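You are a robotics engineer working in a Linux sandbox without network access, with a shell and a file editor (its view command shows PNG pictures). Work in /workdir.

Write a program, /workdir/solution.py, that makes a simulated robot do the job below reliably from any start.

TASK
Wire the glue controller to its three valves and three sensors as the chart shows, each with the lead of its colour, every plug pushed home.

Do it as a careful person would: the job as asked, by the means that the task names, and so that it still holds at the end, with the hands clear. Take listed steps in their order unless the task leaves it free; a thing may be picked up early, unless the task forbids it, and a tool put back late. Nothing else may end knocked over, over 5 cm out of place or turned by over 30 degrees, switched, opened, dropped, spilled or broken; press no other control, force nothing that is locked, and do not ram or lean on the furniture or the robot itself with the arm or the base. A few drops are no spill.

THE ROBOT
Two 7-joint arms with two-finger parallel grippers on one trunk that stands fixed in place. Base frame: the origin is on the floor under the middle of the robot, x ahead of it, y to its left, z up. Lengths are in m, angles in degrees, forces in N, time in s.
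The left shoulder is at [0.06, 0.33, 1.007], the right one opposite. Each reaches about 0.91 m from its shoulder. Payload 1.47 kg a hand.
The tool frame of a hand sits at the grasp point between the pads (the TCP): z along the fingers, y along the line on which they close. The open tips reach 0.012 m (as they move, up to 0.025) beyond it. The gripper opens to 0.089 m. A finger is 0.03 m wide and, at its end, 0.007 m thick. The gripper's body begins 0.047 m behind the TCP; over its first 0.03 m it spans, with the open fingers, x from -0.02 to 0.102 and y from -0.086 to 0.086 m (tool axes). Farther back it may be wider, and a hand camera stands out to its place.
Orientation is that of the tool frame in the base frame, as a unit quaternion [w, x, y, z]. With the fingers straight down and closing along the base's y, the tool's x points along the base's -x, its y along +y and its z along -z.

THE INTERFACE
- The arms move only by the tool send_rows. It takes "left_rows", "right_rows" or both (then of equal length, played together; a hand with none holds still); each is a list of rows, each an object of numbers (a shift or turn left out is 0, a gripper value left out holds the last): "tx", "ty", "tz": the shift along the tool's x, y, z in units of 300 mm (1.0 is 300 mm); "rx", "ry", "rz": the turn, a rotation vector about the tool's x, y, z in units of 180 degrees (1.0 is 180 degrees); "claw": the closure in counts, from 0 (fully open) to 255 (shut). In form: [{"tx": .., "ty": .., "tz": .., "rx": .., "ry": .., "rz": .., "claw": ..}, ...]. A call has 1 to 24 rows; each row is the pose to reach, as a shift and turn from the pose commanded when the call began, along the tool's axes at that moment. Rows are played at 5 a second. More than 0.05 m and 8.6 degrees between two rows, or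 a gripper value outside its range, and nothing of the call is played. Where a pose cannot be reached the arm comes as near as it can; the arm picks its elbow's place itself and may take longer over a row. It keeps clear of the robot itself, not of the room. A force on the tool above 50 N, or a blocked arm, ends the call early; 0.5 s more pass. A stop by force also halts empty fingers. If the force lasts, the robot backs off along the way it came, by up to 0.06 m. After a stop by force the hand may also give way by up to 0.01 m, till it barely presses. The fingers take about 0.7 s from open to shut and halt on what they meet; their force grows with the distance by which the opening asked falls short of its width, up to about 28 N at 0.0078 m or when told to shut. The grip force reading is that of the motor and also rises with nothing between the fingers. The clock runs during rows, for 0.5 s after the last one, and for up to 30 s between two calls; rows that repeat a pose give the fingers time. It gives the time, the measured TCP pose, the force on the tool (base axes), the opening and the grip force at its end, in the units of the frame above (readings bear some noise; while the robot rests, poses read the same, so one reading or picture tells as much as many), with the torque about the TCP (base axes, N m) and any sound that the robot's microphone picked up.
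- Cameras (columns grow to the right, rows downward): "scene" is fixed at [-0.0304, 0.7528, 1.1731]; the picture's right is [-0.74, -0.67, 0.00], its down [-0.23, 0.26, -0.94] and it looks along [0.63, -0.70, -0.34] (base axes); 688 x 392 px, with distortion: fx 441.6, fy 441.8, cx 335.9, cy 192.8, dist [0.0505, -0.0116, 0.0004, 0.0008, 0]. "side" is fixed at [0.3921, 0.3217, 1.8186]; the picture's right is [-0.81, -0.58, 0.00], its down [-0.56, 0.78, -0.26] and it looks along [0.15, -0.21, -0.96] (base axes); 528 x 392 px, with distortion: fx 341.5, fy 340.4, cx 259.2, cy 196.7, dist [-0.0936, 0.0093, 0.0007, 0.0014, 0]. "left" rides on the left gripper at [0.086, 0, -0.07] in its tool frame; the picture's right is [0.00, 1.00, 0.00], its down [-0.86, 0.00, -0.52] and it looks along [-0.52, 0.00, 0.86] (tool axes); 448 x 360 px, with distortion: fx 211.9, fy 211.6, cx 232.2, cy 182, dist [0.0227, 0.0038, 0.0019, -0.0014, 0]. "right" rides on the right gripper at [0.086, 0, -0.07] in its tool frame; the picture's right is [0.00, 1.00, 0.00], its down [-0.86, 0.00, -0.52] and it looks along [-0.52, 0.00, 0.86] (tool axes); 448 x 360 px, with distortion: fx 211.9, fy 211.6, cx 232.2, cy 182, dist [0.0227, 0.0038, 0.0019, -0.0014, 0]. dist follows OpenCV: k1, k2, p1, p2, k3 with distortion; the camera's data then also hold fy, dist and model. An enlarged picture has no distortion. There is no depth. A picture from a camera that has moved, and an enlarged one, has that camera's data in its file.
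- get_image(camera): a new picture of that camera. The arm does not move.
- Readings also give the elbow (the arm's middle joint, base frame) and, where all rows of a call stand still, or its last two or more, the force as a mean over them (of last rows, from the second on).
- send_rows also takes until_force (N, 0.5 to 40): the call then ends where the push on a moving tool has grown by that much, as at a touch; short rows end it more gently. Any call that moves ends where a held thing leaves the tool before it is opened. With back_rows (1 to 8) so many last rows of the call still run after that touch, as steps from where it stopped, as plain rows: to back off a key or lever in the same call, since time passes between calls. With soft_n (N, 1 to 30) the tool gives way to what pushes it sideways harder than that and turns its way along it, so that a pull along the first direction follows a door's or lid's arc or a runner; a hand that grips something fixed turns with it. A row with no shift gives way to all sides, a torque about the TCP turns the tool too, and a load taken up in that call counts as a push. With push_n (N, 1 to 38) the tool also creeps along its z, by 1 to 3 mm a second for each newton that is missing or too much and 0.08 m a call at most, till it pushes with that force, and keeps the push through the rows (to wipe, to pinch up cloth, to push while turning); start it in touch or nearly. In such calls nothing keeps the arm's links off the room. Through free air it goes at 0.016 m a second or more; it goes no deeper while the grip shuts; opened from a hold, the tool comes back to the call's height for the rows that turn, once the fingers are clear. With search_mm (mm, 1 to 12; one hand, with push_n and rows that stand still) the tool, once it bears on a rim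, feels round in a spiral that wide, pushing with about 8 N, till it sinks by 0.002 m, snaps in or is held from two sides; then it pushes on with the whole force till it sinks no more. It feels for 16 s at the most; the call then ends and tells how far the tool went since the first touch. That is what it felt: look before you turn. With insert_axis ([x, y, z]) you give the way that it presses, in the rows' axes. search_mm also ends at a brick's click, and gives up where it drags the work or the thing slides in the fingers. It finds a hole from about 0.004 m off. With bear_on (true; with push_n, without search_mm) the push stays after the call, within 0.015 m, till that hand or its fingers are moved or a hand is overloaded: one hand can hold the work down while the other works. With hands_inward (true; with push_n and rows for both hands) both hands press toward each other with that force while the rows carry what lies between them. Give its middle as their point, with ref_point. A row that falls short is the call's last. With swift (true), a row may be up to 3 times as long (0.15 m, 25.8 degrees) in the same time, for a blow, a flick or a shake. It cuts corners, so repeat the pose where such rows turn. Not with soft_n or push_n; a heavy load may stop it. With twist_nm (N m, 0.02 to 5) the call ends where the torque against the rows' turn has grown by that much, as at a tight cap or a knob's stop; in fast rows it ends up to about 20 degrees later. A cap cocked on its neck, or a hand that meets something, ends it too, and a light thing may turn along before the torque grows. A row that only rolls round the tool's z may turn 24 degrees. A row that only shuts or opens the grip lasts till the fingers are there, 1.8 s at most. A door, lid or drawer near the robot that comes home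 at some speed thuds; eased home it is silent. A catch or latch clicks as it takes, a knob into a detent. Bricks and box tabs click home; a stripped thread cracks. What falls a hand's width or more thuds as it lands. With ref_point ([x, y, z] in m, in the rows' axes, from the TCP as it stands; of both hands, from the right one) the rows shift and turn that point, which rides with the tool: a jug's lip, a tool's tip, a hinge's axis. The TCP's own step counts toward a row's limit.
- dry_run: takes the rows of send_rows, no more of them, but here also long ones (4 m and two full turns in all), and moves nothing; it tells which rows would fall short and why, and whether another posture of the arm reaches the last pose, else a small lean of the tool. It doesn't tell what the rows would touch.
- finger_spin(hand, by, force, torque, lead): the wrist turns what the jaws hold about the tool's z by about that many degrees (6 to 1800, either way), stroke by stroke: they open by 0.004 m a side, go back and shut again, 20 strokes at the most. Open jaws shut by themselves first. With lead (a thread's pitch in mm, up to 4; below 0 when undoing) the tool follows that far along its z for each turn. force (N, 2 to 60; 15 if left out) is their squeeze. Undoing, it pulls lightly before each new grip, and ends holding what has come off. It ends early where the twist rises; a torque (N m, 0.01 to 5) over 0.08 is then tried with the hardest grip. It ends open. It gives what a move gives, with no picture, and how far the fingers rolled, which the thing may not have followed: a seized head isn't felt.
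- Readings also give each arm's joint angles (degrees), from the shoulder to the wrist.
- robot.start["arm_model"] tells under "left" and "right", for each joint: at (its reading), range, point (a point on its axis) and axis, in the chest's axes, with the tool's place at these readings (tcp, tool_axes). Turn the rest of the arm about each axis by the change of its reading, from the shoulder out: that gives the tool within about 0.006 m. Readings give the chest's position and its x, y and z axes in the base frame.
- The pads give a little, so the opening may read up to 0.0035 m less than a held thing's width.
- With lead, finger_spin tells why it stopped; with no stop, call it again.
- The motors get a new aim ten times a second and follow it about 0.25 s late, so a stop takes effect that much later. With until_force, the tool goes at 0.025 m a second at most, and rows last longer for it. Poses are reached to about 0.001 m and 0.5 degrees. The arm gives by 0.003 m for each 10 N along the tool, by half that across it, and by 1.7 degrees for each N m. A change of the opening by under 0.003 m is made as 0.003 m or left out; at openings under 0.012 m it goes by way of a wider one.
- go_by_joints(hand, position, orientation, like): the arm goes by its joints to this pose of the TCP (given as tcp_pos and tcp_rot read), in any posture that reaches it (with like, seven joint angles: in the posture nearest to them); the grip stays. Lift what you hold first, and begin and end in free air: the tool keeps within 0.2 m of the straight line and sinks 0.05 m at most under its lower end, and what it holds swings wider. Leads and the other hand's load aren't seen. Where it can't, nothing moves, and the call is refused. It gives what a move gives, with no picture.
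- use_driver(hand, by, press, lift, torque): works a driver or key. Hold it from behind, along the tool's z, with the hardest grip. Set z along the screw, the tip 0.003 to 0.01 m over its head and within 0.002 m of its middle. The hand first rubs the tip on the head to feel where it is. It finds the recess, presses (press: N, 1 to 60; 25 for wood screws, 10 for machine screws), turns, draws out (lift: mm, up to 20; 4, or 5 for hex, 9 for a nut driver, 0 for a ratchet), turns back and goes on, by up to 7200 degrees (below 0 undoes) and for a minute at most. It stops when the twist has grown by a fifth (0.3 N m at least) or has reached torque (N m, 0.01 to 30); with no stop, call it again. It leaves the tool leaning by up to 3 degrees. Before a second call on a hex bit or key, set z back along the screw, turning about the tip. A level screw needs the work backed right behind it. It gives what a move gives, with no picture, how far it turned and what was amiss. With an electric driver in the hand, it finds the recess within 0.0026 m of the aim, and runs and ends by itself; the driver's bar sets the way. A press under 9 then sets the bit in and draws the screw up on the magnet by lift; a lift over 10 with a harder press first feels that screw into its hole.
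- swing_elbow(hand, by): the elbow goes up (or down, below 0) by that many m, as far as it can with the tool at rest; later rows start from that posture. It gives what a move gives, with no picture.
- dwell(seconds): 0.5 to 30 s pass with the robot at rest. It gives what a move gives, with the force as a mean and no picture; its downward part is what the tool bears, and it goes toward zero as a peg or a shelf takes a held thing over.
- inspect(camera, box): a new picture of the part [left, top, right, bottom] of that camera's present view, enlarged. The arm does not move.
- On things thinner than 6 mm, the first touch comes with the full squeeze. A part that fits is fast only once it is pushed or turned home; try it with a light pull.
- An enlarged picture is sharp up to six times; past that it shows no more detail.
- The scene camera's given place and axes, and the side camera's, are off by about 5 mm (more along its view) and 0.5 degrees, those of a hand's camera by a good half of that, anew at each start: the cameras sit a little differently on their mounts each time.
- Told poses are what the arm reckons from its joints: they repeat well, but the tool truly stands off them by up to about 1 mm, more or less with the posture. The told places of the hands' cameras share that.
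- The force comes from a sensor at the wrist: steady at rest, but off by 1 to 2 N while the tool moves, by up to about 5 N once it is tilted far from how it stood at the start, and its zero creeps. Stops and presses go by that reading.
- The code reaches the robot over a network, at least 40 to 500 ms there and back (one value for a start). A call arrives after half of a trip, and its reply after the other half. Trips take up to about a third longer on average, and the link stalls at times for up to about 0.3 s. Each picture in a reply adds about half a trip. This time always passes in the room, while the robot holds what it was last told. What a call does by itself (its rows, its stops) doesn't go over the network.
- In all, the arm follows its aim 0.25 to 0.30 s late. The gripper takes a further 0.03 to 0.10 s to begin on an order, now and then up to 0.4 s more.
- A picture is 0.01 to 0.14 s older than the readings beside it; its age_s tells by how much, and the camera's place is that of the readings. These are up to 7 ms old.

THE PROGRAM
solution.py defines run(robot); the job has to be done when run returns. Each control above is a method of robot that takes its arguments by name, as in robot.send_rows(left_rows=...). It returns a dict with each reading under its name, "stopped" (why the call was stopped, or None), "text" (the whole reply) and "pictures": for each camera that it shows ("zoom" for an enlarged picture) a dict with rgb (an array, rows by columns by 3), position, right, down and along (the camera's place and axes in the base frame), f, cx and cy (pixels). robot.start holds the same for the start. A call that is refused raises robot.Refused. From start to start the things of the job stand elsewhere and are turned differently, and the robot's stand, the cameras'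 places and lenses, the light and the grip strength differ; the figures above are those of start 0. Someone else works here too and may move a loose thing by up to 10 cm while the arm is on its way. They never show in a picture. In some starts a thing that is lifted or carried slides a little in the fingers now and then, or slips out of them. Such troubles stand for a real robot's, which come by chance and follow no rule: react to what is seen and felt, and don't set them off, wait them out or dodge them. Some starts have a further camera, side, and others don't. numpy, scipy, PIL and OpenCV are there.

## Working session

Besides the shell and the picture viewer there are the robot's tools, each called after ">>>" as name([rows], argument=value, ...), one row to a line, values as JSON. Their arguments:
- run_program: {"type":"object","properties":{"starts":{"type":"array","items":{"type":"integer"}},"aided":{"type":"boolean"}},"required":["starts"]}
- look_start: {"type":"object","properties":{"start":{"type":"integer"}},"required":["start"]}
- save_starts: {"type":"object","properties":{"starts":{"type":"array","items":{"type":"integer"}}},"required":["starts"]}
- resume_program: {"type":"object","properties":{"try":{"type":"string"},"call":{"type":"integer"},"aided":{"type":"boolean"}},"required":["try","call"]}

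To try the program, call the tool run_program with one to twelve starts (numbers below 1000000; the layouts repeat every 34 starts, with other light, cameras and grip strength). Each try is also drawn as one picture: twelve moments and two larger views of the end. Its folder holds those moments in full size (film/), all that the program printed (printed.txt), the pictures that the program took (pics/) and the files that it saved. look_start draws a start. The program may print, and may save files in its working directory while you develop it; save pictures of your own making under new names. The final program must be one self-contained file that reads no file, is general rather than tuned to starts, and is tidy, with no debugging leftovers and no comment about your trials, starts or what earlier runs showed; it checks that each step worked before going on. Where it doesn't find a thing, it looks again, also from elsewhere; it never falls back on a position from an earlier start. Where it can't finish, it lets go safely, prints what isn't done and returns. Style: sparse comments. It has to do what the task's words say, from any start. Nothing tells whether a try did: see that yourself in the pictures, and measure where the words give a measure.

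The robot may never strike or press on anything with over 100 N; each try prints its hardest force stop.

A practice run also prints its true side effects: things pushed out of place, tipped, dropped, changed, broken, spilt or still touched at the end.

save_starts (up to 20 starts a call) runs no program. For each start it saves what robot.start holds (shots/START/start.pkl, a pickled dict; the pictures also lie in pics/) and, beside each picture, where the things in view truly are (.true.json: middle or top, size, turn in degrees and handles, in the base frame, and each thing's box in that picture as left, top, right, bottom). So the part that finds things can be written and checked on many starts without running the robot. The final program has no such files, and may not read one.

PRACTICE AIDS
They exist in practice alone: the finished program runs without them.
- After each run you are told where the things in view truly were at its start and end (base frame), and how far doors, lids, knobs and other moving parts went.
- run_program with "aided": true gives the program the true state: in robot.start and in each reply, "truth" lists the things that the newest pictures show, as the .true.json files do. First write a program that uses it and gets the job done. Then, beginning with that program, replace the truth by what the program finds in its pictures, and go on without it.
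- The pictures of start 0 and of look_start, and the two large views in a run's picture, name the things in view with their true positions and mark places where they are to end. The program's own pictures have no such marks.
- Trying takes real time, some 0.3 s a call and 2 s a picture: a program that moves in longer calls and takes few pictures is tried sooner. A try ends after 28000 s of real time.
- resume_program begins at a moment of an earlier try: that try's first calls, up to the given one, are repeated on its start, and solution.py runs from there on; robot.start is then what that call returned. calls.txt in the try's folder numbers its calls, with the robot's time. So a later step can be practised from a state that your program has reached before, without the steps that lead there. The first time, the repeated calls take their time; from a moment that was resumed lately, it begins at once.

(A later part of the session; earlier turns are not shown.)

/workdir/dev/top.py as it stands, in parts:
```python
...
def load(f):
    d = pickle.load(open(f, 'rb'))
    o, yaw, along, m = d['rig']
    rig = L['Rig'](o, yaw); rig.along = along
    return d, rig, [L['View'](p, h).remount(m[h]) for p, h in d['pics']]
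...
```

```bash
cd /workdir; python3 - <<'EOF'
import pickle, glob, numpy as np
np.set_printoptions(suppress=True, precision=2, linewidth=200)
for s in range(36):
    try: d = pickle.load(open(f'shots/{s}/start.pkl','rb'))
    except Exception as e: continue
    print(s, np.round(d['left_joint angles']).astype(int), np.round(d['right_joint angles']).astype(int), np.round(d['left_tcp_pos'],2), np.round(d['right_tcp_pos'],2), np.round(d['left_tcp_rot'],2), np.round(d['right_tcp_rot'],2))
for j in d['arm_model']['left']['joints'] if 'joints' in d['arm_model']['left'] else [d['arm_model']['left']]: print(j)
EOF
for f in runs/02[456]*/log.txt; do echo $f $(head -8 $f | grep -c 'err \[') $(head -8 $f | grep 'err \[' | head -1 | cut -c1-170); done; cat runs/026_start56/printed.txt | head
```

```text
0 [  75  -44  -42  124  -28   91 -138] [  53  -18  -14  110   -4   87 -141] [0.38 0.26 1.07] [ 0.38 -0.11  1.12] [ 0.  0.  1. -0.] [0. 0. 1. 0.]
1 [  38  -21  -16  124   -6   77 -156] [  58  -25  -20  118   -8   86 -140] [0.41 0.21 1.05] [ 0.36 -0.14  1.1 ] [0. 0. 1. 0.] [0. 0. 1. 0.]
2 [  64  -32  -24  115  -12   94 -138] [  57  -10  -27  112   -5   77 -148] [0.35 0.18 1.13] [ 0.44 -0.13  1.05] [-0.  0.  1.  0.] [0. 0. 1. 0.]
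3 [  83  -22  -50  119  -17   77 -141] [  64  -31  -25  118  -12   91 -138] [0.43 0.16 1.04] [ 0.35 -0.17  1.12] [0. 0. 1. 0.] [0. 0. 1. 0.]
4 [  70  -26  -40  122  -17   80 -144] [  43  -13   -5  106   -1   87 -142] [0.42 0.2  1.05] [ 0.38 -0.08  1.12] [0. 0. 1. 0.] [0. 0. 1. 0.]
5 [  83  -50  -42  119  -32  101 -133] [  58  -22  -20  118   -7   82 -140] [0.38 0.27 1.11] [ 0.37 -0.12  1.08] [0. 0. 1. 0.] [ 0. -0.  1. -0.]
6 [  85  -35  -48  118  -26   87 -136] [  83  -23  -49  115  -17   81 -140] [0.41 0.21 1.07] [ 0.43 -0.16  1.06] [0. 0. 1. 0.] [0. 0. 1. 0.]
7 [  60  -27  -22  114  -10   91 -140] [  90  -46  -51  116  -34   96 -135] [0.36 0.15 1.13] [ 0.42 -0.26  1.09] [0. 0. 1. 0.] [0. 0. 1. 0.]
8 [  75  -36  -42  118  -23   90 -140] [  26    1    7   88    0   91 -147] [0.4  0.23 1.09] [ 0.46 -0.07  1.14] [ 0.  0.  1. -0.] [0. 0. 1. 0.]
9 [  61  -27  -23  118  -10   87 -139] [  56  -21  -18  112   -6   88 -140] [0.36 0.15 1.1 ] [ 0.37 -0.13  1.12] [0. 0. 1. 0.] [0. 0. 1. 0.]
10 [  84  -34  -50  122  -26   83 -136] [  45   -9  -16  111   -2   78 -150] [0.42 0.2  1.05] [ 0.45 -0.13  1.06] [ 0. -0.  1.  0.] [0. 0. 1. 0.]
11 [  50  -16  -12  109   -3   87 -141] [  78  -36  -43  118  -24   90 -139] [0.38 0.1  1.11] [ 0.4  -0.23  1.09] [0. 0. 1. 0.] [0. 0. 1. 0.]
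12 [  45  -13   -7  102   -2   91 -142] [  78  -36  -45  124  -25   84 -138] [0.38 0.09 1.14] [ 0.41 -0.22  1.05] [0. 0. 1. 0.] [ 0.  0.  1. -0.]
13 [  55  -25  -18  118   -8   86 -141] [  65  -27  -25  112  -11   93 -138] [0.36 0.14 1.1 ] [ 0.36 -0.16  1.14] [0. 0. 1. 0.] [ 0. -0.  1.  0.]
14 [  38  -15   -2  109    0   86 -143] [  84  -27  -50  119  -20   79 -139] [0.38 0.09 1.11] [ 0.43 -0.17  1.05] [0. 0. 1. 0.] [0. 0. 1. 0.]
15 [  36  -26  -16  122   -7   82 -158] [  65  -29  -25  114  -12   93 -138] [0.4  0.23 1.08] [ 0.36 -0.16  1.13] [0. 0. 1. 0.] [0. 0. 1. 0.]
16 [  61  -25  -23  120  -10   84 -138] [  62  -34  -24  122  -13   90 -138] [0.37 0.14 1.08] [ 0.35 -0.18  1.11] [0. 0. 1. 0.] [0. 0. 1. 0.]
17 [  28   -1    6  105    0   75 -147] [  72  -46  -40  126  -28   93 -139] [0.46 0.07 1.04] [ 0.37 -0.27  1.08] [0. 0. 1. 0.] [-0.  0.  1.  0.]
18 [  85  -33  -49  118  -24   85 -137] [  56  -18  -18  112   -5   86 -140] [0.42 0.2  1.06] [ 0.38 -0.11  1.11] [0. 0. 1. 0.] [0. 0. 1. 0.]
19 [  50  -16  -12  104   -3   92 -142] [  83  -28  -48  117  -21   83 -139] [0.38 0.1  1.14] [ 0.42 -0.18  1.07] [0. 0. 1. 0.] [ 0.  0.  1. -0.]
20 [  68  -43  -35  117  -23   99 -144] [  45  -14   -6  111   -2   83 -141] [0.37 0.28 1.13] [ 0.38 -0.08  1.09] [0. 0. 1. 0.] [0. 0. 1. 0.]
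21 [  60  -24  -22  113   -9   90 -140] [  74  -42  -42  125  -27   89 -139] [0.36 0.14 1.12] [ 0.39 -0.25  1.07] [0. 0. 1. 0.] [0. 0. 1. 0.]
22 [   7    7   24   90   -3   84 -148] [  74  -49  -37  117  -28  104 -139] [0.5  0.08 1.09] [ 0.36 -0.3   1.13] [0. 0. 1. 0.] [0. 0. 1. 0.]
23 [  65  -28  -25  114  -12   92 -138] [  64  -25  -24  110  -10   93 -139] [0.36 0.16 1.13] [ 0.36 -0.15  1.14] [0. 0. 1. 0.] [0. 0. 1. 0.]
24 [  77  -21  -45  118  -15   77 -143] [  56  -20  -17  111   -6   88 -140] [0.43 0.16 1.04] [ 0.37 -0.12  1.12] [-0.  0.  1.  0.] [0. 0. 1. 0.]
25 [  78  -35  -44  117  -23   90 -139] [  45  -15   -7  110   -2   85 -142] [0.41 0.22 1.09] [ 0.38 -0.09  1.11] [ 0. -0.  1. -0.] [0. 0. 1. 0.]
26 [  37  -10    3  110    0   81 -141] [  74  -49  -39  121  -28   99 -138] [0.39 0.06 1.08] [ 0.37 -0.28  1.11] [0. 0. 1. 0.] [0. 0. 1. 0.]
27 [  61  -32  -23  118  -12   92 -139] [  64  -30  -25  120  -12   87 -138] [0.35 0.18 1.12] [ 0.36 -0.16  1.1 ] [0. 0. 1. 0.] [ 0.  0.  1. -0.]
28 [  52  -30  -17  118   -8   90 -143] [  64  -24  -24  110  -10   92 -138] [0.35 0.18 1.12] [ 0.36 -0.14  1.14] [0. 0. 1. 0.] [0. 0. 1. 0.]
29 [  62  -32  -24  120  -12   89 -138] [  55  -20  -17  116   -6   83 -140] [0.35 0.17 1.1 ] [ 0.37 -0.12  1.09] [-0.  0.  1. -0.] [-0.  0.  1. -0.]
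30 [  64  -29  -24  112  -11   95 -139] [  55  -20  -17  116   -6   83 -140] [0.35 0.17 1.14] [ 0.37 -0.12  1.09] [0. 0. 1. 0.] [-0.  0.  1.  0.]
31 [  50  -15  -11  115   -3   80 -140] [  65  -37  -25  116  -15   98 -137] [0.38 0.09 1.07] [ 0.33 -0.21  1.15] [0. 0. 1. 0.] [0. 0. 1. 0.]
32 [  82  -21  -48  113  -15   82 -142] [  82  -30  -48  119  -22   82 -139] [0.44 0.16 1.07] [ 0.42 -0.19  1.06] [0. 0. 1. 0.] [0. 0. 1. 0.]
33 [  52  -19  -14  113   -5   86 -141] [  75  -43  -40  119  -26   96 -140] [0.37 0.12 1.1 ] [ 0.38 -0.26  1.11] [0. 0. 1. 0.] [ 0. -0.  1. -0.]
34 [-79 -26  58 114  22  82 152] [  55  -19  -17  113   -5   86 -140] [0.47 0.39 1.06] [ 0.37 -0.11  1.1 ] [ 0.  0.  1. -0.] [0. 0. 1. 0.]
35 [  64  -20  -24  118   -8   81 -137] [  60  -24  -22  120   -9   83 -139] [0.38 0.11 1.07] [ 0.37 -0.13  1.08] [ 0. -0.  1. -0.] [0. 0. 1. 0.]
{'at': [63.88, -20.37, -24.07, 117.87, -8.14, 80.85, -137.45], 'range': [[-175.0, 175.0], [-116.0, 118.0], [-175.0, 175.0], [-3.0, 181.0], [-175.0, 175.0], [-95.0, 178.0], [-175.0, 175.0]], 'point': [[0.06, 0.33, 0.0], [0.06, 0.33, 0.0], [0.0151, 0.4216, 0.2747], [0.0541, 0.3906, 0.2914], [0.32, 0.1623, 0.3132], [0.32, 0.1623, 0.3132], [0.3761, 0.1108, 0.2163]], 'axis': [[0.0, 0.0, -1.0], [0.8978, 0.4403, 0.0], [0.1532, -0.3125, -0.9375], [0.6515, 0.7453, -0.1419], [-0.7285, 0.6667, 0.1574], [0.6749, 0.7379, -0.0022], [0.0003, 0.0027, 1.0]], 'slides': [False, False, False, False, False, False, False], 'tcp': [0.3761, 0.1104, 0.0665], 'tool_axes': [[-1.0, -0.0018, 0.0003], [-0.0018, 1.0, -0.0027], [-0.0003, -0.0027, -1.0]]}
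runs/024_start13/log.txt 1 [1 6] mv r [0.44, -0.28, 1.0, -0.0, 45.0, 0.0] err [0.2, 0.1, -0.2, 360.0, -0.1, 0.1] F [0.1, 0.0, -0.1] w 0.0889 [-3, -46, 16, 169, 11, 12, 3]
runs/024_start17/log.txt 2 [1 6] mv l [0.44, 0.22, 1.0, 0.0, 45.0, 0.0] err [-0.6, 0.3, 0.2, -359.8, 0.0, -0.2] F [-0.3, -0.5, -0.1] w 0.0888 [-12, -48, 39, 164, 34, 15, -1]
runs/024_start18/log.txt 1 [1 6] mv l [0.44, 0.22, 1.0, 0.0, 45.0, 0.0] err [-0.2, -0.3, 0.0, -359.9, 0.0, 0.1] F [0.1, -0.2, 0.2] w 0.0888 [1, -43, 20, 166, -8, 12, 29]
runs/024_start23/log.txt 1 [1 6] mv r [0.44, -0.28, 1.0, 0.0, 45.0, 0.0] err [0.4, -0.3, 0.3, 360.0, 0.2, -0.1] F [0.1, 0.3, 0.3] w 0.0888 [-3, -46, 17, 169, 12, 12, 2]
runs/024_start24/log.txt 0
runs/024_start25/log.txt 1 [1 6] mv r [0.44, -0.28, 1.0, 0.0, 45.0, 0.0] err [0.0, -0.6, -0.7, 359.8, 0.0, -0.2] F [-0.1, -0.2, 0.1] w 0.0889 [-8, -47, 24, 168, 27, 13, -8]
runs/024_start26/log.txt 2 [1 6] mv l [0.44, 0.22, 1.0, 0.0, 45.0, 0.0] err [0.0, 0.1, 0.1, -360.0, 0.0, -0.3] F [0.0, -0.4, 0.2] w 0.0888 [-10, -47, 38, 165, 31, 15, 1]
runs/024_start27/log.txt 2 [1 6] mv l [0.44, 0.22, 1.0, 0.0, 45.0, 0.0] err [0.1, -0.3, 0.0, -359.9, -0.2, 0.2] F [-0.7, -0.2, 0.2] w 0.0887 [-6, -45, 31, 166, 14, 13, 13]
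runs/025_start1/log.txt 2 [1 6] mv l [0.44, 0.22, 1.0, 0.0, 45.0, 0.0] err [-0.2, 0.2, -0.5, -360.0, 0.0, 0.1] F [0.7, -1.4, -1.1] w 0.0887 [-9, -46, 37, 165, 27, 14, 4]
runs/025_start2/log.txt 2 [1 6] mv l [0.44, 0.22, 1.0, 0.0, 45.0, 0.0] err [0.1, 0.2, 0.1, -359.7, 0.0, -0.1] F [0.1, 0.0, -0.1] w 0.0887 [-4, -44, 29, 166, 11, 13, 15]
runs/025_start28/log.txt 1 [1 5] mv l [0.44, 0.22, 1.0, 0.0, 45.0, 0.0] err [0.1, 0.8, 0.0, -359.7, -0.1, 0.0] F [1.3, -0.3, 0.0] w 0.0887 [-8, -46, 34, 165, 21, 14, 8]
runs/025_start29/log.txt 1 [1 6] mv l [0.44, 0.22, 1.0, 0.0, 45.0, 0.0] err [-0.1, 0.6, 0.1, -360.1, 0.0, 0.0] F [-0.5, -1.1, 0.1] w 0.0887 [-4, -45, 29, 166, 12, 12, 14]
runs/025_start3/log.txt 0
runs/025_start30/log.txt 1 [1 5] mv l [0.44, 0.22, 1.0, 0.0, 45.0, 0.0] err [-0.1, 0.5, -0.4, -360.0, -0.1, 0.1] F [-0.4, 0.0, 0.0] w 0.0887 [-4, -44, 28, 166, 11, 13, 15]
runs/025_start31/log.txt 1 [1 6] mv r [0.44, -0.28, 1.0, 0.0, 45.0, 0.0] err [0.0, -0.3, -0.8, 359.8, -0.3, 0.2] F [0.0, 0.0, 0.0] w 0.0887 [-3, -46, 16, 169, 11, 12, 4]
runs/025_start32/log.txt 2 [1 6] mv l [0.44, 0.22, 1.0, 0.0, 45.0, 0.0] err [-0.6, 0.4, 0.2, -359.8, -0.2, -0.1] F [0.3, 0.4, -0.4] w 0.0887 [0, -43, 21, 166, -4, 13, 25]
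runs/025_start33/log.txt 1 [1 5] mv r [0.44, -0.28, 1.0, 0.0, 45.0, 0.0] err [0.5, -0.3, -0.4, 360.0, -0.2, 0.1] F [0.2, -0.3, -1.6] w 0.0887 [1, -45, 10, 169, -2, 12, 12]
runs/026_start37/log.txt 0
runs/026_start38/log.txt 1 [1 6] mv l [0.44, 0.22, 1.0, 0.0, 45.0, -0.0] err [-0.2, -0.5, 0.1, -360.0, 0.0, 0.0] F [-0.9, -0.6, 0.6] w 0.0888 [-5, -45, 29, 166, 12, 13, 14]
runs/026_start39/log.txt 0
runs/026_start40/log.txt 1 [1 6] mv l [0.44, 0.22, 1.0, 0.0, 45.0, 0.0] err [-0.2, 0.0, -0.6, -359.7, 0.0, -0.2] F [0.8, -0.4, 1.0] w 0.0888 [-5, -45, 31, 166, 15, 12, 13]
runs/026_start41/log.txt 0
runs/026_start42/log.txt 0
runs/026_start44/log.txt 1 [1 6] mv l [0.44, 0.22, 1.0, 0.0, 45.0, 0.0] err [0.2, 0.8, -0.2, -359.9, 0.1, -0.1] F [-2.0, -1.9, 0.9] w 0.0888 [-4, -44, 28, 166, 11, 12, 15]
runs/026_start45/log.txt 1 [1 6] mv r [0.44, -0.28, 1.0, 0.0, 45.0, 0.0] err [0.5, 0.0, -0.4, 359.9, -0.1, 0.0] F [-0.1, 0.1, -0.2] w 0.0887 [-3, -46, 16, 169, 12, 12, 2]
runs/026_start53/log.txt 1 [1 5] mv l [0.44, 0.22, 1.0, 0.0, 45.0, 0.0] err [-0.1, 0.4, -0.3, -359.9, -0.1, -0.3] F [0.1, 0.2, 0.3] w 0.0889 [-5, -45, 29, 166, 13, 13, 14]
runs/026_start54/log.txt 1 [1 5] mv r [0.44, -0.28, 1.0, 0.0, 45.0, 0.0] err [-0.6, -0.7, -0.1, 360.0, 0.0, -0.1] F [0.4, 0.5, -1.6] w 0.0888 [-10, -48, 28, 168, 34, 14, -13]
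runs/026_start55/log.txt 1 [1 6] mv r [0.44, -0.28, 1.0, 0.0, 45.0, 0.0] err [-0.1, 0.0, -0.4, 360.0, -0.2, -0.1] F [-0.1, 0.2, -0.2] w 0.0888 [1, -46, 9, 169, -3, 12, 12]
runs/026_start56/log.txt 8 [1 3] mv l [0.44, 0.22, 1.0, 0.0, 45.0, 0.0] err [-32.4, -112.1, 56.6, -112.6, -28.2, -0.1] F [0.0, 0.0, 0.0] w 0.0887 [23, -14, 0, 118, 17, 76, -94]
All twelve plugs are home.
```

```bash
cd /workdir; grep -an 'STEP' runs/026_start38/log.txt | cut -c1-150 | tail -22; grep -a ' -[0-9], ' runs/026_start38/log.txt | head -0; awk -v a=560 -v b=612 '{n=substr($1,2)+0} n>=a && n<=b' runs/026_start38/log.txt | cut -c1-250
```

```text
24:[31 46] STEP blue left cost 0.5 (80 22 92) sh0 li0 ro0 op29 beyond 0.00 -> valve C landing (110 -40 -83)
65:[65 127] STEP blue left cost -8.1 (112 -30 -65) sh0 li0 ro0 op29 beyond 0.00 -> port 3 landing -
103:[96 180] STEP red right cost 0.6 (111 -231 106) sh0 li0 ro0 op29 beyond 0.00 -> port 1 landing (110 -140 -83)
146:[131 257] STEP red left cost -8.2 (97 -149 -71) sh0 li0 ro0 op29 beyond 0.00 -> valve A landing -
185:[163 339] STEP white right cost 1.4 (173 -166 109) sh0 li0 ro0 op29 beyond 0.00 -> port 5 landing (130 -290 -87)
227:[197 412] STEP white right cost -8.1 (116 -265 -80) sh0 li0 ro0 op29 beyond 0.00 -> photo eye landing -
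264:[227 461] STEP green left cost 0.7 (73 222 -76) sh0 li0 ro0 op29 beyond 0.00 -> port 4 landing (130 -250 -87)
281:[243 486] STEP black right cost 1.4 (217 38 -112) sh0 li0 ro0 op29 beyond 0.00 -> port 6 landing (130 -330 -87)
398:[329 546] STEP black right cost 3.2 (213 42 -112) sh0 li0 ro0 op22 beyond 0.00 -> port 6 landing (120 50 83)
436:[362 623] STEP black right cost -8.4 (71 50 54) sh0 li0 ro0 op29 beyond 0.00 -> pressure landing -
476:[394 700] STEP green left cost 2.3 (74 222 -76) sh0 li0 ro0 op22 beyond 0.00 -> port 4 landing (170 -300 -96)
509:[427 809] STEP yellow left cost 1.5 (223 197 -107) sh0 li0 ro0 op29 beyond 0.00 -> port 2 landing (140 370 90)
547:[459 880] STEP yellow left cost -5.9 (108 328 60) sh0 li3.8 ro0 op24 beyond 0.00 -> valve B landing -
588:[492 937] STEP green right cost 1.9 (103 -365 -42) sh0 li0 ro0 op29 beyond 0.00 -> encoder landing (100 -480 -78)
630:[527 1022] STEP green right cost -4.5 (45 -450 -55) sh10 li0 ro0 op22 rough beyond 0.00 -> (100 -480 -104) landing -
648:[544 1053] STEP green right cost -7.7 (95 -483 -81) sh0 li0 ro0 op29 beyond 0.00 -> port 4 landing -
658:[554 1066] STEP green right cost -4.1 (95 -483 -81) sh0 li0 ro0 op29 beyond 0.00 -> port 4 landing -
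[560 1080]    mv r [0.534, -0.447, 0.77, -81.276, 30.0, 0.0] err  F [-0.6, 1.1, -0.4] w 0.0291 [-42, 27, 38, 126, -70, 49, 130]  
[561 1082]    mv r [0.534, -0.447, 0.77, -81.276, 30.0, 0.0] err  F [-0.6, 1.1, -0.2] w 0.0151 [-42, 27, 39, 126, -70, 49, 130]  
[561 1082] closed 0.0151 short -0.0004 False
[562 1109]    mv r [0.515, -0.022, 0.865, -3.437, 30.0, 0.0] err [-0.8, -0.6, 1.9, -0.1, 0.2, 0.1] F [-1.0, 1.1, -0.5] w 0.0151 [-16, 22, 58, 124, -70, 40, 94]  
[563 1113]    mv r [0.535, -0.002, 0.815, 0.27, 30.0, 0.0] err  F [-0.9, 1.0, -0.7] w 0.0151 [-9, 34, 51, 118, -82, 41, 98]  
[565 1116]    mv l [0.468, 0.288, 0.89, 0.27, 30.0, -30.0] err  F [-0.8, -0.8, -0.5] w 0.0288 [60, -36, -70, 163, -9, 4, 3]  
[566 1117]    mv r [0.535, -0.002, 0.815, 0.27, 30.0, 0.0] err  F [-0.9, 0.9, -0.8] w 0.0151 [-9, 34, 51, 118, -82, 41, 98]  
[568 1117] sight est-exp [-1.  -1.6  0.8  0.   1.4] tilt 1.4 socket [ 0.6 -0.2  0. ] [True, True] [0.79 0.32] true-est [2.2, 1.4, 0.3] tilt 0
[569 1120]    mv r [0.588, -0.0, 0.814, 0.27, 28.661, 0.0] err  F [-0.7, 0.9, -0.6] w 0.0151 [-7, 41, 48, 108, -79, 42, 89]  
[570 1122]    mv r [0.596, -0.0, 0.814, 0.27, 28.661, 0.0] err [-1.9, 0.0, 1.2, -0.3, -0.1, 0.3] F [-5.7, -1.3, 2.0] w 0.0151 [-7, 42, 48, 106, -78, 42, 88]  
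[570 1122]    push 2.1 mm [-5.  -2.2  2.6] 1.0000 
[571 1123]    mv r [0.598, -0.001, 0.815, 0.27, 28.661, 0.0] err [-2.9, 0.8, 0.3, -0.2, -0.2, 0.1] F [-7.0, -1.5, 1.3] w 0.0151 [-7, 42, 48, 106, -78, 42, 88]  
[571 1123]    push 3.0 mm [-6.3 -2.4  1.9] 1.0000 
[572 1125]    mv r [0.6, -0.002, 0.816, 0.27, 28.661, 0.0] err [-3.7, 1.2, -0.0, -0.2, -0.3, 0.2] F [-8.0, -0.3, 0.9] w 0.0151 [-7, 42, 48, 106, -78, 42, 87]  
[572 1125]    push 4.2 mm [-7.3 -1.2  1.5] 1.0000 
[573 1126]    mv r [0.602, -0.002, 0.816, 0.27, 28.661, 0.0] err [-5.1, 1.6, -0.5, -0.2, -0.3, 0.2] F [-11.4, -1.9, 2.4] w 0.0151 [-7, 42, 48, 106, -78, 42, 87]  
[573 1126]    push 4.8 mm [-10.7  -2.8   3. ] 1.0000 
[574 1127]    mv r [0.604, -0.003, 0.817, 0.27, 28.661, 0.0] err [-6.9, 2.2, -1.3, 0.0, -0.5, 0.3] F [-11.6, -0.5, 1.0] w 0.0151 [-7, 42, 48, 106, -77, 42, 87]  
[574 1127]    push 4.9 mm [-10.9  -1.4   1.6] 1.0000 
[575 1128]    mv r [0.606, -0.003, 0.818, 0.27, 28.661, 0.0] err [-8.2, 2.7, -1.7, 0.0, -0.9, 0.2] F [-14.6, -1.6, 0.8] w 0.0151 [-7, 42, 48, 105, -77, 43, 86]  
[575 1128]    push 5.4 mm [-13.9  -2.5   1.4] 1.0000 
[576 1130]    mv r [0.608, -0.004, 0.818, 0.27, 28.661, 0.0] err [-9.7, 3.2, -2.0, 0.1, -1.0, 0.3] F [-16.7, -0.8, 1.0] w 0.0151 [-7, 42, 48, 105, -77, 42, 86]  
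[576 1130]    push 5.9 mm [-16.   -1.7   1.6] 1.0000 
[577 1131]    mv r [0.61, -0.005, 0.818, 0.27, 28.661, 0.0] err [-7.8, 3.8, -2.6, 0.2, -0.9, 0.4] F [-13.4, 0.1, -0.8] w 0.0151 [-7, 43, 48, 105, -77, 42, 86]  snap
[577 1131]    push 9.8 mm [-12.7  -0.8  -0.2] 1.0000 snap
[578 1132]    mv r [0.606, -0.005, 0.818, 0.27, 28.661, 0.0] err [-4.1, 3.9, -2.7, 0.3, -0.5, 0.6] F [-5.4, 3.9, -3.5] w 0.0151 [-7, 43, 48, 105, -77, 42, 86]  
[578 1132] PUSH port 4 home
[579 1134]    mv r [0.606, -0.005, 0.818, 0.27, 28.661, 0.0] err [-4.1, 4.0, -2.6, 0.3, -0.5, 0.6] F [-1.0, 1.2, -0.7] w 0.0252 [-7, 43, 48, 105, -77, 42, 86]  
[580 1136]    mv r [0.581, -0.005, 0.868, 0.27, 28.661, 0.0] err [4.9, -3.8, 1.8, -0.2, -0.1, 0.2] F [-1.0, 1.3, -0.8] w 0.0252 [-12, 34, 53, 110, -70, 43, 82]  
[581 1139]    mv l [0.383, 0.278, 1.04, 0.27, 22.0, 0.0] err  F [-0.7, -0.6, -0.3] w 0.0888 [29, -50, -13, 151, -20, 59, 26]  
[581 1139]    mv r [0.386, -0.242, 1.04, 0.27, 22.0, 0.0] err  F [-1.3, 1.7, -0.5] w 0.0888 [-107, 61, 145, 146, -49, 76, 56]  
[582 1144]    unwound right [18.9, -45.5, 0.4, 149.4, -8.3, 55.6, 22.5] [ 0.0001  0.0005  0.0002 -0.1789 -0.0992 -0.1342] None
[586 1144] MAP blu:
[587 1148]    mv l [0.383, 0.278, 1.04, 0.27, 22.0, 0.0] err  F [-0.7, -0.3, -0.2] w 0.0888 [29, -50, -13, 151, -20, 59, 26]  
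[587 1148]    mv r [0.386, -0.242, 1.04, 0.27, 22.0, 0.0] err  F [-0.9, 1.1, -0.6] w 0.0888 [19, -46, 0, 149, -8, 56, 23]  
[591 1148] MAP blu:
[592 1153]    mv l [0.419, 0.208, 1.04, 0.27, 22.0, 0.0] err  F [-0.4, -0.6, -0.2] w 0.0888 [32, -36, -7, 144, -17, 53, 34]  
[592 1153]    mv r [0.42, -0.172, 1.04, 0.27, 22.0, 0.0] err  F [-0.8, 1.2, -0.7] w 0.0888 [20, -32, 8, 141, -7, 52, 30]  
[596 1153] MAP blu:
[597 1158]    mv l [0.419, 0.208, 1.04, 0.27, 22.0, 0.0] err  F [-0.5, -0.5, 0.0] w 0.0888 [32, -36, -7, 144, -17, 53, 34]  
[597 1158]    mv r [0.42, -0.172, 1.04, 0.27, 22.0, 0.0] err  F [-0.9, 1.2, -0.8] w 0.0888 [20, -32, 8, 141, -7, 52, 30]  
[601 1158] MAP blu:
[602 1163]    mv l [0.358, 0.348, 1.04, 0.27, 22.0, 0.0] err  F [-0.5, -0.6, -0.2] w 0.0888 [24, -60, -19, 154, -23, 64, 17]  
[602 1163]    mv r [0.361, -0.312, 1.04, 0.27, 22.0, 0.0] err  F [-0.6, 1.1, -0.5] w 0.0888 [16, -56, -8, 154, -12, 60, 14]  
[606 1163] MAP blu:
[607 1167]    mv l [0.358, 0.348, 1.04, 0.27, 22.0, 0.0] err  F [-0.3, -0.7, 0.0] w 0.0888 [24, -60, -19, 154, -23, 64, 17]  
[607 1167]    mv r [0.361, -0.312, 1.04, 0.27, 22.0, 0.0] err  F [-0.6, 1.1, -0.6] w 0.0888 [16, -56, -8, 154, -12, 60, 14]  
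[611 1167] MAP blu:
[612 1172]    mv l [0.383, 0.278, 1.04, 0.27, 22.0, 0.0] err  F [-0.6, -0.5, -0.2] w 0.0888 [29, -50, -13, 151, -20, 59, 26]  
[612 1172]    mv r [0.386, -0.242, 1.04, 0.27, 22.0, 0.0] err  F [-0.7, 1.0, -0.7] w 0.0888 [19, -46, 0, 150, -8, 55, 22]  
```

```bash
cd /workdir; sed -n '258,345p' runs/026_start38/log.txt | cut -c1-215
```

```text
[219 454] PUSH photo eye home
[220 456]    mv r [0.605, -0.192, 0.819, 0.27, 29.04, 0.0] err [-2.7, 1.8, -3.4, 0.2, -0.4, 0.1] F [-0.3, 0.0, -0.2] w 0.0252 [-12, 23, 24, 125, -68, 13, 71]  
[221 458]    mv r [0.58, -0.192, 0.869, 0.27, 29.04, 0.0] err [2.1, -1.8, 2.7, 0.2, -0.1, -0.1] F [0.1, -0.4, 0.0] w 0.0252 [-20, 11, 32, 132, -49, 14, 56]  
[222 461]    mv l [0.383, 0.278, 1.04, 0.27, 22.0, 0.0] err  F [-0.9, 0.2, 0.0] w 0.0888 [18, -49, -5, 151, -10, 56, 18]  
[222 461]    mv r [0.386, -0.242, 1.04, 0.27, 22.0, 0.0] err  F [-0.1, -0.2, -0.1] w 0.0888 [-4, -48, 18, 149, 12, 56, 6]  
[226 461] MAP yel:(223 197 -105),(180 181 -109) gre:(73 222 -76),(116 207 -71) bla:(217 38 -112),(171 20 -111)
[227 461] STEP green left cost 0.7 (73 222 -76) sh0 li0 ro0 op29 beyond 0.00 -> port 4 landing (130 -250 -87)
[228 468]    mv l [0.48, 0.295, 0.845, -76.398, 30.0, 0.0] err  F [-0.8, 0.0, -0.1] w 0.0288 [86, -32, -94, 143, -4, 33, -82]  
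[228 468]    mv r [0.3, -0.53, 1.07, 0.0, 20.0, 0.0] err  F [-0.2, 0.0, 0.0] w 0.0288 [-16, -50, -23, 142, -7, 69, -32]  
[230 470]    mv l [0.537, 0.308, 0.845, -75.676, 30.0, 0.0] err  F [-0.2, 0.0, -0.2] w 0.0288 [101, -35, -107, 130, -6, 36, -81]  
[230 470]    mv r [0.3, -0.53, 1.07, 0.0, 20.0, 0.0] err  F [-0.1, -0.1, -0.2] w 0.0288 [-16, -50, -23, 142, -7, 69, -32]  
[231 470] hover 0.75 [0.0747 0.2242 0.008 ] [-74.6 -21.5] true-est [4.3, -0.2, 0.3] tilt 0
[231 470] grip 0.0 sh0 li0 ro0 op29 (75 224 -75)
[232 473]    mv l [0.555, 0.24, 0.795, -74.554, 10.0, 0.0] err [2.9, -2.2, 4.4, -0.1, 0.3, 0.5] F [0.8, -1.9, 6.6] w 0.0288 [138, -29, -130, 124, -22, 34, -53]  
[233 475]    mv l [0.553, 0.247, 0.774, -74.554, 10.0, 0.0] err [6.4, -7.6, 21.9, -0.4, 0.9, 1.6] F [-1.3, -0.7, 4.9] w 0.0288 [138, -30, -130, 125, -24, 32, -52] stopped in row 4 (left hand): the force on the tool 
[233 475] pick failed [ 0.0064 -0.0076  0.0219 -0.4375  0.9317  1.5932] True
[234 476]    mv l [0.559, 0.24, 0.796, -74.992, 10.932, 1.593] err  F [-1.3, -0.2, 3.1] w 0.0333 [138, -30, -130, 125, -24, 32, -52]  
[235 478]    mv l [0.558, 0.228, 0.83, -74.554, 10.0, 0.0] err [-1.3, 0.5, -2.8, 0.0, -0.4, -0.3] F [-0.7, 0.2, -0.2] w 0.0328 [136, -27, -125, 122, -20, 40, -52]  
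[236 481]    mv l [0.383, 0.278, 1.04, 0.27, 22.0, 0.0] err [2.7, -1.1, 1.6, -0.0, -0.4, 0.1] F [-0.7, 0.1, 0.4] w 0.0885 [134, 66, -142, 147, 44, 74, -28]  
[236 481]    mv r [0.386, -0.242, 1.04, 0.27, 22.0, 0.0] err  F [-0.1, 0.0, 0.0] w 0.0885 [-4, -48, 18, 149, 11, 56, 6]  
[237 486]    unwound left [14.2, -48.7, -1.9, 151.2, -7.5, 56.1, 15.9] [ 0.     -0.0002  0.0001 -0.0446  0.1477 -0.044 ] None
[241 486] MAP yel:(223 197 -106),(180 181 -109) gre:(74 222 -75),(116 210 -71) bla:(217 38 -112),(171 20 -112)
[242 486] dry right hand would fall short: row 2 (row 2: the arm is stretched; short by 0.014 m and 4.0 degrees; another posture of the arm reaches the last pose)
[243 486] STEP black right cost 1.4 (217 38 -112) sh0 li0 ro0 op29 beyond 0.00 -> port 6 landing (130 -330 -87)
[244 494]    mv r [0.383, 0.144, 0.845, -111.615, 30.0, 0.0] err  F [-0.4, 0.6, -0.3] w 0.0283 [-101, -71, 119, 43, 43, 112, 151]  
[244 494]    mv l [0.3, 0.53, 1.07, 0.0, 20.0, 0.0] err  F [-0.7, 0.0, -0.1] w 0.0291 [3, -59, -34, 142, -22, 73, -18]  
[246 498]    mv r [0.44, 0.125, 0.845, -110.768, 30.0, 0.0] err  F [0.2, 0.1, 0.0] w 0.0283 [-123, -73, 163, 23, 6, 114, 160]  
[246 498]    mv l [0.3, 0.53, 1.07, 0.0, 20.0, 0.0] err  F [-1.1, -0.3, 0.1] w 0.0291 [3, -59, -34, 142, -22, 73, -18]  
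[247 498] hover 0.94 [0.2137 0.0416 0.0089] [-112.4    1.4] no truth
[247 498] grip 0.0 sh0 li0 ro0 op29 (214 41 -112)
[248 500]    mv r [0.421, 0.072, 0.792, -112.429, 30.0, 0.0] err [13.5, 34.0, 47.6, 1.1, -0.2, 0.1] F [0.2, 0.3, 0.0] w 0.0283 [-128, -87, 163, -4, 8, 126, 161]  
[248 500] pick failed [ 0.0135  0.034   0.0696  1.1213 -0.1687  0.1109] True
[249 501]    mv r [0.434, 0.106, 0.84, -111.308, 29.831, 0.111] err  F [0.2, 0.3, 0.1] w 0.0325 [-128, -87, 163, -4, 8, 126, 161]  
[250 503]    mv r [0.421, 0.072, 0.83, -112.429, 30.0, 0.0] err [12.9, 32.8, 9.1, 0.9, 0.3, -0.2] F [-0.2, 0.2, -0.4] w 0.0325 [-128, -87, 161, -4, 10, 126, 161]  
[251 504]    mv l [0.419, 0.208, 1.04, 0.27, 22.0, 0.0] err [-105.9, 285.6, 27.3, -0.3, -1.8, 0.0] F [-0.8, 0.1, -0.2] w 0.0888 [3, -59, -29, 145, -20, 72, -14]  
[251 504]    mv r [0.42, -0.172, 1.04, 0.27, 22.0, 0.0] err [13.1, 276.6, -198.5, -111.6, 8.2, -0.2] F [0.2, 0.7, 0.0] w 0.0888 [-128, -86, 161, -4, 10, 126, 161]  
[252 506]    mv l [0.419, 0.208, 1.04, 0.0, 20.169, 0.0] err [-27.4, 74.8, 7.1, 0.0, -0.0, 0.2] F [-0.9, -0.3, 0.3] w 0.0888 [14, -46, -3, 148, -7, 58, 14]  
[253 507]    mv l [0.419, 0.208, 1.04, 0.27, 22.0, 0.0] err [-27.5, 74.9, 7.1, -0.2, -1.9, 0.1] F [-1.0, -0.3, 0.4] w 0.0888 [14, -46, -3, 148, -7, 58, 14]  
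[254 508]    mv r [0.42, -0.172, 1.04, -111.312, 30.221, -0.156] err [13.7, 274.3, -197.0, -0.0, 0.6, 0.0] F [0.1, 0.1, 0.0] w 0.0888 [-128, -86, 161, -3, 10, 126, 161]  
[255 510]    mv r [0.42, -0.172, 1.04, 0.27, 22.0, 0.0] err [14.8, 274.2, -195.8, -111.0, 8.7, -0.2] F [0.1, 0.1, 0.1] w 0.0888 [-128, -86, 160, -3, 10, 126, 160]  
[259 510] MAP yel:(223 196 -106),(180 180 -109) gre:(116 209 -72),(73 223 -76) bla:(213 42 -113),(168 23 -112)
[260 510] dry right hand would fall short: row 1 (row 1: the arm is stretched; short by 0.025 m and 0.0 degrees; another posture of the arm reaches the last pose)
[261 510] dry left hand would fall short: row 1, 2, 10, 11 (row 1: the arm would meet the other arm; short by 0.095 m and 37.0 degrees; no clear posture reaches the last pose from here)
right hand would fall short: row 1, 2, 3, 4, 5, 6, 7, 8, 9, 10, 11, 12, 13 (row 1: joint 4 at its end (1 is at the shoulder); short by 0.228 m and 37.0 degrees; another posture of the arm reaches the last pose)
[262 510] dry left hand would fall short: row 1, 2, 5, 6, 7, 8, 9, 10, 11, 12, 13 (row 1: the arm would meet the other arm; short by 0.041 m and 13.0 degrees; no clear posture reaches the last pose from here)
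right hand would fall short: row 1, 2, 3, 4, 5, 6, 7, 8, 9, 10, 11, 12, 13 (row 1: joint 4 at its end (1 is at the shoulder); short by 0.228 m and 37.0 degrees; another posture of the arm reaches the last pose)
[263 510] dry right hand would fall short: row 1, 13 (row 1: the arm is stretched; short by 0.025 m and 0.0 degrees; another posture of the arm reaches the last pose)
[264 510] dry left hand would fall short: row 1, 2, 5, 6, 7, 8, 9, 10, 11, 12, 13, 14 (row 1: the arm would meet the other arm; short by 0.041 m and 13.0 degrees; no clear posture reaches the last pose from here)
right hand would fall short: row 1, 2, 3, 4, 5, 6, 7, 8, 9, 10, 11, 12, 13, 14 (row 1: joint 4 at its end (1 is at the shoulder); short by 0.228 m and 37.0 degrees; another posture of the arm reaches the last pose)
[265 510] dry right hand would fall short: row 1 (row 1: the arm is stretched; short by 0.005 m and 1.0 degrees; another posture of the arm reaches the last pose)
[266 510] dry left hand would fall short: row 1, 10, 11 (row 1: the arm would meet the other arm; short by 0.083 m and 37.0 degrees; no clear posture reaches the last pose from here)
right hand would fall short: row 1, 2, 3, 4, 5, 6, 7, 8, 9, 10, 11, 12, 13 (row 1: joint 4 at its end (1 is at the shoulder); short by 0.228 m and 37.0 degrees; another posture of the arm reaches the last pose)
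[267 510] dry right hand would fall short: row 1, 10 (row 1: the arm is stretched; short by 0.025 m and 0.0 degrees; another posture of the arm reaches the last pose)
[268 510] dry left hand would fall short: row 1, 2, 10, 11 (row 1: the arm would meet the other arm; short by 0.095 m and 37.0 degrees; no clear posture reaches the last pose from here)
right hand would fall short: row 1, 2, 3, 4, 5, 6, 7, 8, 9, 10, 11, 12, 13 (row 1: joint 4 at its end (1 is at the shoulder); short by 0.228 m and 37.0 degrees; another posture of the arm reaches the last pose)
[269 510] dry left hand would fall short: row 1, 2, 5, 6, 7, 8, 9, 10, 11, 12, 13 (row 1: the arm would meet the other arm; short by 0.042 m and 13.0 degrees; no clear posture reaches the last pose from here)
right hand would fall short: row 1, 2, 3, 4, 5, 6, 7, 8, 9, 10, 11, 12, 13 (row 1: joint 4 at its end (1 is at the shoulder); short by 0.228 m and 37.0 degrees; another posture of the arm reaches the last pose)
[270 510] dry right hand would fall short: row 1 (row 1: the arm is stretched; short by 0.005 m and 1.0 degrees; another posture of the arm reaches the last pose)
[271 510] dry left hand would fall short: row 1, 2, 5, 6, 7, 8, 9, 10, 11, 12, 13, 14, 15 (row 1: the arm would meet the other arm; short by 0.042 m and 13.0 degrees; no clear posture reaches the last pose from here
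right hand would fall short: row 1, 2, 3, 4, 5, 6, 7, 8, 9, 10, 11, 12, 13, 14, 15 (row 1: joint 4 at its end (1 is at the shoulder); short by 0.228 m and 37.0 degrees; another posture of the arm reaches the last po
[272 510] dry left hand would fall short: row 1, 10, 11 (row 1: the arm would meet the other arm; short by 0.083 m and 37.0 degrees; no clear posture reaches the last pose from here)
right hand would fall short: row 1, 2, 3, 4, 5, 6, 7, 8, 9, 10, 11, 12, 13, 14 (row 1: joint 4 at its end (1 is at the shoulder); short by 0.228 m and 37.0 degrees; another posture of the arm reaches the last pose)
[273 510] dry right hand would fall short: row 1, 10 (row 1: the arm is stretched; short by 0.005 m and 1.0 degrees; another posture of the arm reaches the last pose)
[274 510] dry left hand would fall short: row 1, 2, 5, 6, 7, 8, 9, 10, 11, 12, 13, 14 (row 1: the arm would meet the other arm; short by 0.05 m and 26.0 degrees; another posture of the arm reaches the last pose)
right hand would fall short: row 1, 2, 3, 4, 5, 6, 7, 8, 9, 10, 11, 12, 13, 14 (row 1: joint 4 at its end (1 is at the shoulder); short by 0.228 m and 37.0 degrees; another posture of the arm reaches the last pose)
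[275 510] dry left hand would fall short: row 1, 2, 5, 6, 7, 8, 9, 10, 11, 12, 13, 14 (row 1: the arm would meet the other arm; short by 0.054 m and 27.0 degrees; another posture of the arm reaches the last pose)
right hand would fall short: row 1, 2, 3, 4, 5, 6, 7, 8, 9, 10, 11, 12, 13, 14 (row 1: joint 4 at its end (1 is at the shoulder); short by 0.228 m and 37.0 degrees; another posture of the arm reaches the last pose)
[276 510] dry left hand would fall short: row 1, 2, 5, 6, 7, 8, 9, 10, 11, 12, 13 (row 1: the arm would meet the other arm; short by 0.05 m and 26.0 degrees; no clear posture reaches the last pose from here)
right hand would fall short: row 1, 2, 3, 4, 5, 6, 7, 8, 9, 10, 11, 12, 13 (row 1: joint 4 at its end (1 is at the shoulder); short by 0.228 m and 37.0 degrees; another posture of the arm reaches the last pose)
[277 510] dry left hand would fall short: row 1, 2, 5, 6, 7, 8, 9, 10, 11, 12, 13 (row 1: the arm would meet the other arm; short by 0.054 m and 27.0 degrees; no clear posture reaches the last pose from here)
right hand would fall short: row 1, 2, 3, 4, 5, 6, 7, 8, 9, 10, 11, 12, 13 (row 1: joint 4 at its end (1 is at the shoulder); short by 0.228 m and 37.0 degrees; another posture of the arm reaches the last pose)
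[278 510] dry left hand would fall short: row 1, 2, 5, 6, 7, 8, 9, 10, 11, 12, 13, 14 (row 1: the arm would meet the other arm; short by 0.05 m and 26.0 degrees; no clear posture reaches the last pose from here)
right hand would fall short: row 1, 2, 3, 4, 5, 6, 7, 8, 9, 10, 11, 12, 13, 14 (row 1: joint 4 at its end (1 is at the shoulder); short by 0.228 m and 37.0 degrees; another posture of the arm reaches the last pose)
[279 510] dry left hand would fall short: row 1, 2, 5, 6, 7, 8, 9, 10, 11, 12, 13, 14 (row 1: the arm would meet the other arm; short by 0.054 m and 27.0 degrees; no clear posture reaches the last pose from here)
right hand would fall short: row 1, 2, 3, 4, 5, 6, 7, 8, 9, 10, 11, 12, 13, 14 (row 1: joint 4 at its end (1 is at the shoulder); short by 0.228 m and 37.0 degrees; another posture of the arm reaches the last pose)
[280 510] dry right hand would fall short: row 1, 2, 3, 4, 5, 6, 7, 8, 9, 10, 11, 12, 13, 14, 15 (row 1: joint 4 at its end (1 is at the shoulder); short by 0.042 m and 39.0 degrees; another posture of the arm reach
[281 510] dry right hand would fall short: row 1, 2, 3, 4, 5, 6, 7, 8, 9, 10, 11, 12, 13, 14, 15 (row 1: joint 4 at its end (1 is at the shoulder); short by 0.043 m and 39.0 degrees; another posture of the arm reach
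[282 523]    mv l [0.419, 0.208, 1.04, 0.27, 22.0, -0.0] err [-26.8, 73.5, 7.1, -0.2, -1.9, 0.1] F [-1.0, -0.2, 0.6] w 0.0888 [14, -45, -3, 148, -7, 58, 14]  
[282 523]    mv r [0.42, -0.172, 1.04, 0.27, 22.0, 0.0] err [14.6, 274.0, -194.8, -110.6, 8.8, -0.2] F [0.1, 0.3, 0.0] w 0.0888 [-128, -86, 160, -3, 10, 126, 160]  
[283 524]    mv l [0.419, 0.208, 1.04, 0.02, 20.149, 0.113] err [-26.8, 73.6, 7.1, 0.0, 0.0, 0.0] F [-1.0, -0.1, 0.5] w 0.0888 [14, -45, -3, 148, -7, 58, 14]  
[284 525]    mv l [0.419, 0.208, 1.04, 0.27, 22.0, 0.0] err [-26.8, 73.6, 7.1, -0.2, -1.9, 0.1] F [-0.9, -0.2, 0.6] w 0.0888 [14, -45, -3, 148, -7, 58, 14]  
[285 526]    mv r [0.42, -0.172, 1.04, -110.343, 30.79, -0.231] err [16.1, 271.6, -192.9, 0.0, 0.0, 0.0] F [0.0, 0.3, 0.2] w 0.0888 [-128, -86, 160, -4, 10, 127, 159]  
[286 527]    mv r [0.42, -0.172, 1.04, 0.27, 22.0, 0.0] err [15.9, 271.5, -191.8, -110.1, 8.8, -0.7] F [0.1, 0.3, 0.1] w 0.0888 [-128, -86, 160, -4, 10, 127, 159]  
[290 527] MAP yel:(223 197 -106),(180 181 -110) gre:(116 210 -72),(73 222 -76) bla:(213 41 -112),(168 23 -113)
[291 527] dry right hand would fall short: row 1 (row 1: the arm is stretched; short by 0.026 m and 2.0 degrees; another posture of the arm reaches the last pose)
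[292 527] dry left hand would fall short: row 1, 11 (row 1: the arm would meet the other arm; short by 0.095 m and 37.0 degrees; no clear posture reaches the last pose from here)
right hand would fall short: row 1, 2, 3, 4, 5, 6, 7, 8, 9, 10, 11, 12, 13 (row 1: joint 4 at its end (1 is at the shoulder); short by 0.226 m and 36.0 degrees; another posture of the arm reaches the last pose)
[293 527] dry left hand would fall short: row 1, 2, 5, 6, 7, 8, 9, 10, 11, 12, 13 (row 1: the arm would meet the other arm; short by 0.044 m and 14.0 degrees; no clear posture reaches the last pose from here)
```

```bash
cd /workdir; sed -n '385,404p' runs/026_start38/log.txt | cut -c1-215; sed -n '245,262p' runs/026_start38/calls.txt
```

```text
[316 543]    mv r [0.361, -0.312, 1.04, 0.27, 22.0, 0.0] err [76.0, 410.6, -191.3, -109.5, 9.2, -0.7] F [0.1, 0.2, -0.1] w 0.0888 [-128, -85, 160, -3, 10, 127, 158]  
[317 544]    mv l [0.358, 0.348, 1.04, -0.042, 21.204, -0.225] err  F [-1.0, -0.2, -0.3] w 0.0888 [10, -56, -11, 154, -11, 61, 6]  
[318 545]    mv r [0.361, -0.312, 1.04, -109.223, 31.245, -0.719] err [75.6, 409.8, -190.4, -0.1, -0.0, 0.0] F [-0.2, 0.5, -0.1] w 0.0888 [-128, -86, 160, -3, 10, 127, 158]  
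[319 546]    mv r [0.361, -0.312, 1.04, 0.27, 22.0, -0.0] err [76.2, 408.7, -189.5, -109.6, 9.2, -0.7] F [0.0, 0.5, 0.0] w 0.0888 [-128, -86, 160, -4, 10, 128, 158]  
[323 546] MAP yel:(223 196 -107),(180 181 -110) gre:(74 226 -76),(116 211 -72) bla:(213 42 -112),(167 23 -115)
[324 546] dry right hand would fall short: row 1 (row 1: the arm is stretched; short by 0.029 m and 2.0 degrees; another posture of the arm reaches the last pose)
[325 546] dry left hand would fall short: row 1, 2, 3, 4, 5, 6, 7, 8, 9, 10, 11, 12, 13 (row 1: the arm would meet the other arm; short by 0.081 m and 28.0 degrees; no clear posture reaches the last pose from here)
right hand would fall short: row 1, 2, 3, 4, 5, 6, 7, 8, 9, 10, 11, 12, 13 (row 1: joint 4 at its end (1 is at the shoulder); short by 0.225 m and 36.0 degrees; another posture of the arm reaches the last pose)
[326 546] dry right hand would fall short: row 1 (row 1: the arm is stretched; short by 0.029 m and 2.0 degrees; another posture of the arm reaches the last pose)
[327 546] dry left hand would fall short: row 5, 6, 7, 8, 9, 10, 11, 12, 13 (row 5: the arm would meet the other arm; short by 0.093 m and 15.0 degrees; no clear posture reaches the last pose from here)
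right hand would fall short: row 1, 2, 3, 4, 5, 6, 7, 8, 9, 10, 11, 12, 13 (row 1: joint 4 at its end (1 is at the shoulder); short by 0.225 m and 36.0 degrees; another posture of the arm reaches the last pose)
[328 546] dry left hand would fall short: row 5, 6, 7, 8, 9, 10, 11, 12, 13 (row 5: the arm would meet the other arm; short by 0.093 m and 15.0 degrees; no clear posture reaches the last pose from here)
right hand would fall short: row 1, 2, 3, 4, 5, 6, 7, 8, 9, 10, 11, 12, 13 (row 1: joint 4 at its end (1 is at the shoulder); short by 0.225 m and 36.0 degrees; another posture of the arm reaches the last pose)
[329 546] STEP black right cost 3.2 (213 42 -112) sh0 li0 ro0 op22 beyond 0.00 -> port 6 landing (120 50 83)
[330 556]    mv r [0.387, 0.148, 0.845, -111.999, 30.0, 0.0] err  F [-0.1, 0.3, 0.0] w 0.0283 [-122, -82, 148, 4, 24, 124, 166]  
[330 556]    mv l [0.3, 0.53, 1.07, 0.0, 20.0, 0.0] err  F [-0.5, 0.3, -0.2] w 0.0288 [3, -59, -33, 142, -22, 73, -18]  
[332 560]    mv r [0.441, 0.126, 0.845, -111.486, 30.0, 0.0] err  F [-0.3, 0.6, 0.0] w 0.0283 [-121, -92, 23, 23, 142, 137, 153]  
[332 560]    mv l [0.3, 0.53, 1.07, 0.0, 20.0, 0.0] err  F [-0.6, 0.1, -0.1] w 0.0288 [3, -59, -33, 142, -22, 73, -18]  
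[333 560] hover 0.93 [0.2135 0.0417 0.0085] [-112.8   -0.9] no truth
[333 560] grip 1.3 sh0 li0 ro0 op22 (214 42 -113)
245 494.9 s inspect
246 497.5 s send_rows
247 497.8 s inspect
248 499.6 s send_rows
249 500.9 s send_rows
250 502.8 s send_rows
251 503.9 s send_rows
252 506.2 s send_rows
253 507.3 s send_rows
254 508.4 s send_rows
255 509.5 s send_rows
256 509.9 s inspect
257 510.4 s inspect
258 511.0 s inspect
259 511.6 s inspect
260 513.7 s dry_run
261 514.1 s dry_run
262 514.5 s dry_run
```

```bash
cd /workdir; python3 dev/top.py runs/026_start38 /tmp/a.png 226 393 426 586; python3 dev/top.py runs/026_start40 /tmp/b.png 34 213 ; ls runs/026_start40/*map*; python3 - <<'EOF'
import cv2, numpy as np
a=cv2.imread('/tmp/a.png'); b=cv2.imread('/tmp/b.png')
W=max(a.shape[1],b.shape[1]); pad=lambda x: np.pad(x,((0,0),(0,W-x.shape[1]),(0,0)))
cv2.imwrite('/tmp/a.png', np.vstack([pad(a),pad(b)]))
EOF
```

```text
runs/026_start40/019_map.pkl
runs/026_start40/030_map.pkl
runs/026_start40/065_map.pkl
runs/026_start40/098_map.pkl
runs/026_start40/122_map.pkl
runs/026_start40/157_map.pkl
runs/026_start40/167_map.pkl
runs/026_start40/182_map.pkl
runs/026_start40/213_map.pkl
runs/026_start40/234_map.pkl
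runs/026_start40/267_map.pkl
runs/026_start40/299_map.pkl
runs/026_start40/333_map.pkl
runs/026_start40/365_map.pkl
runs/026_start40/398_map.pkl
runs/026_start40/429_map.pkl
runs/026_start40/434_map.pkl
runs/026_start40/439_map.pkl
runs/026_start40/444_map.pkl
runs/026_start40/449_map.pkl
runs/026_start40/454_map.pkl
runs/026_start40/459_map.pkl
runs/026_start40/464_map.pkl
runs/026_start40/469_map.pkl
runs/026_start40/474_map.pkl
runs/026_start40/479_map.pkl
runs/026_start40/484_map.pkl
runs/026_start40/489_map.pkl
runs/026_start40/494_map.pkl
runs/026_start40/499_map.pkl
runs/026_start40/504_map.pkl
runs/026_start40/509_map.pkl
runs/026_start40/514_map.pkl
runs/026_start40/519_map.pkl
runs/026_start40/524_map.pkl
runs/026_start40/529_map.pkl
runs/026_start40/534_map.pkl
```

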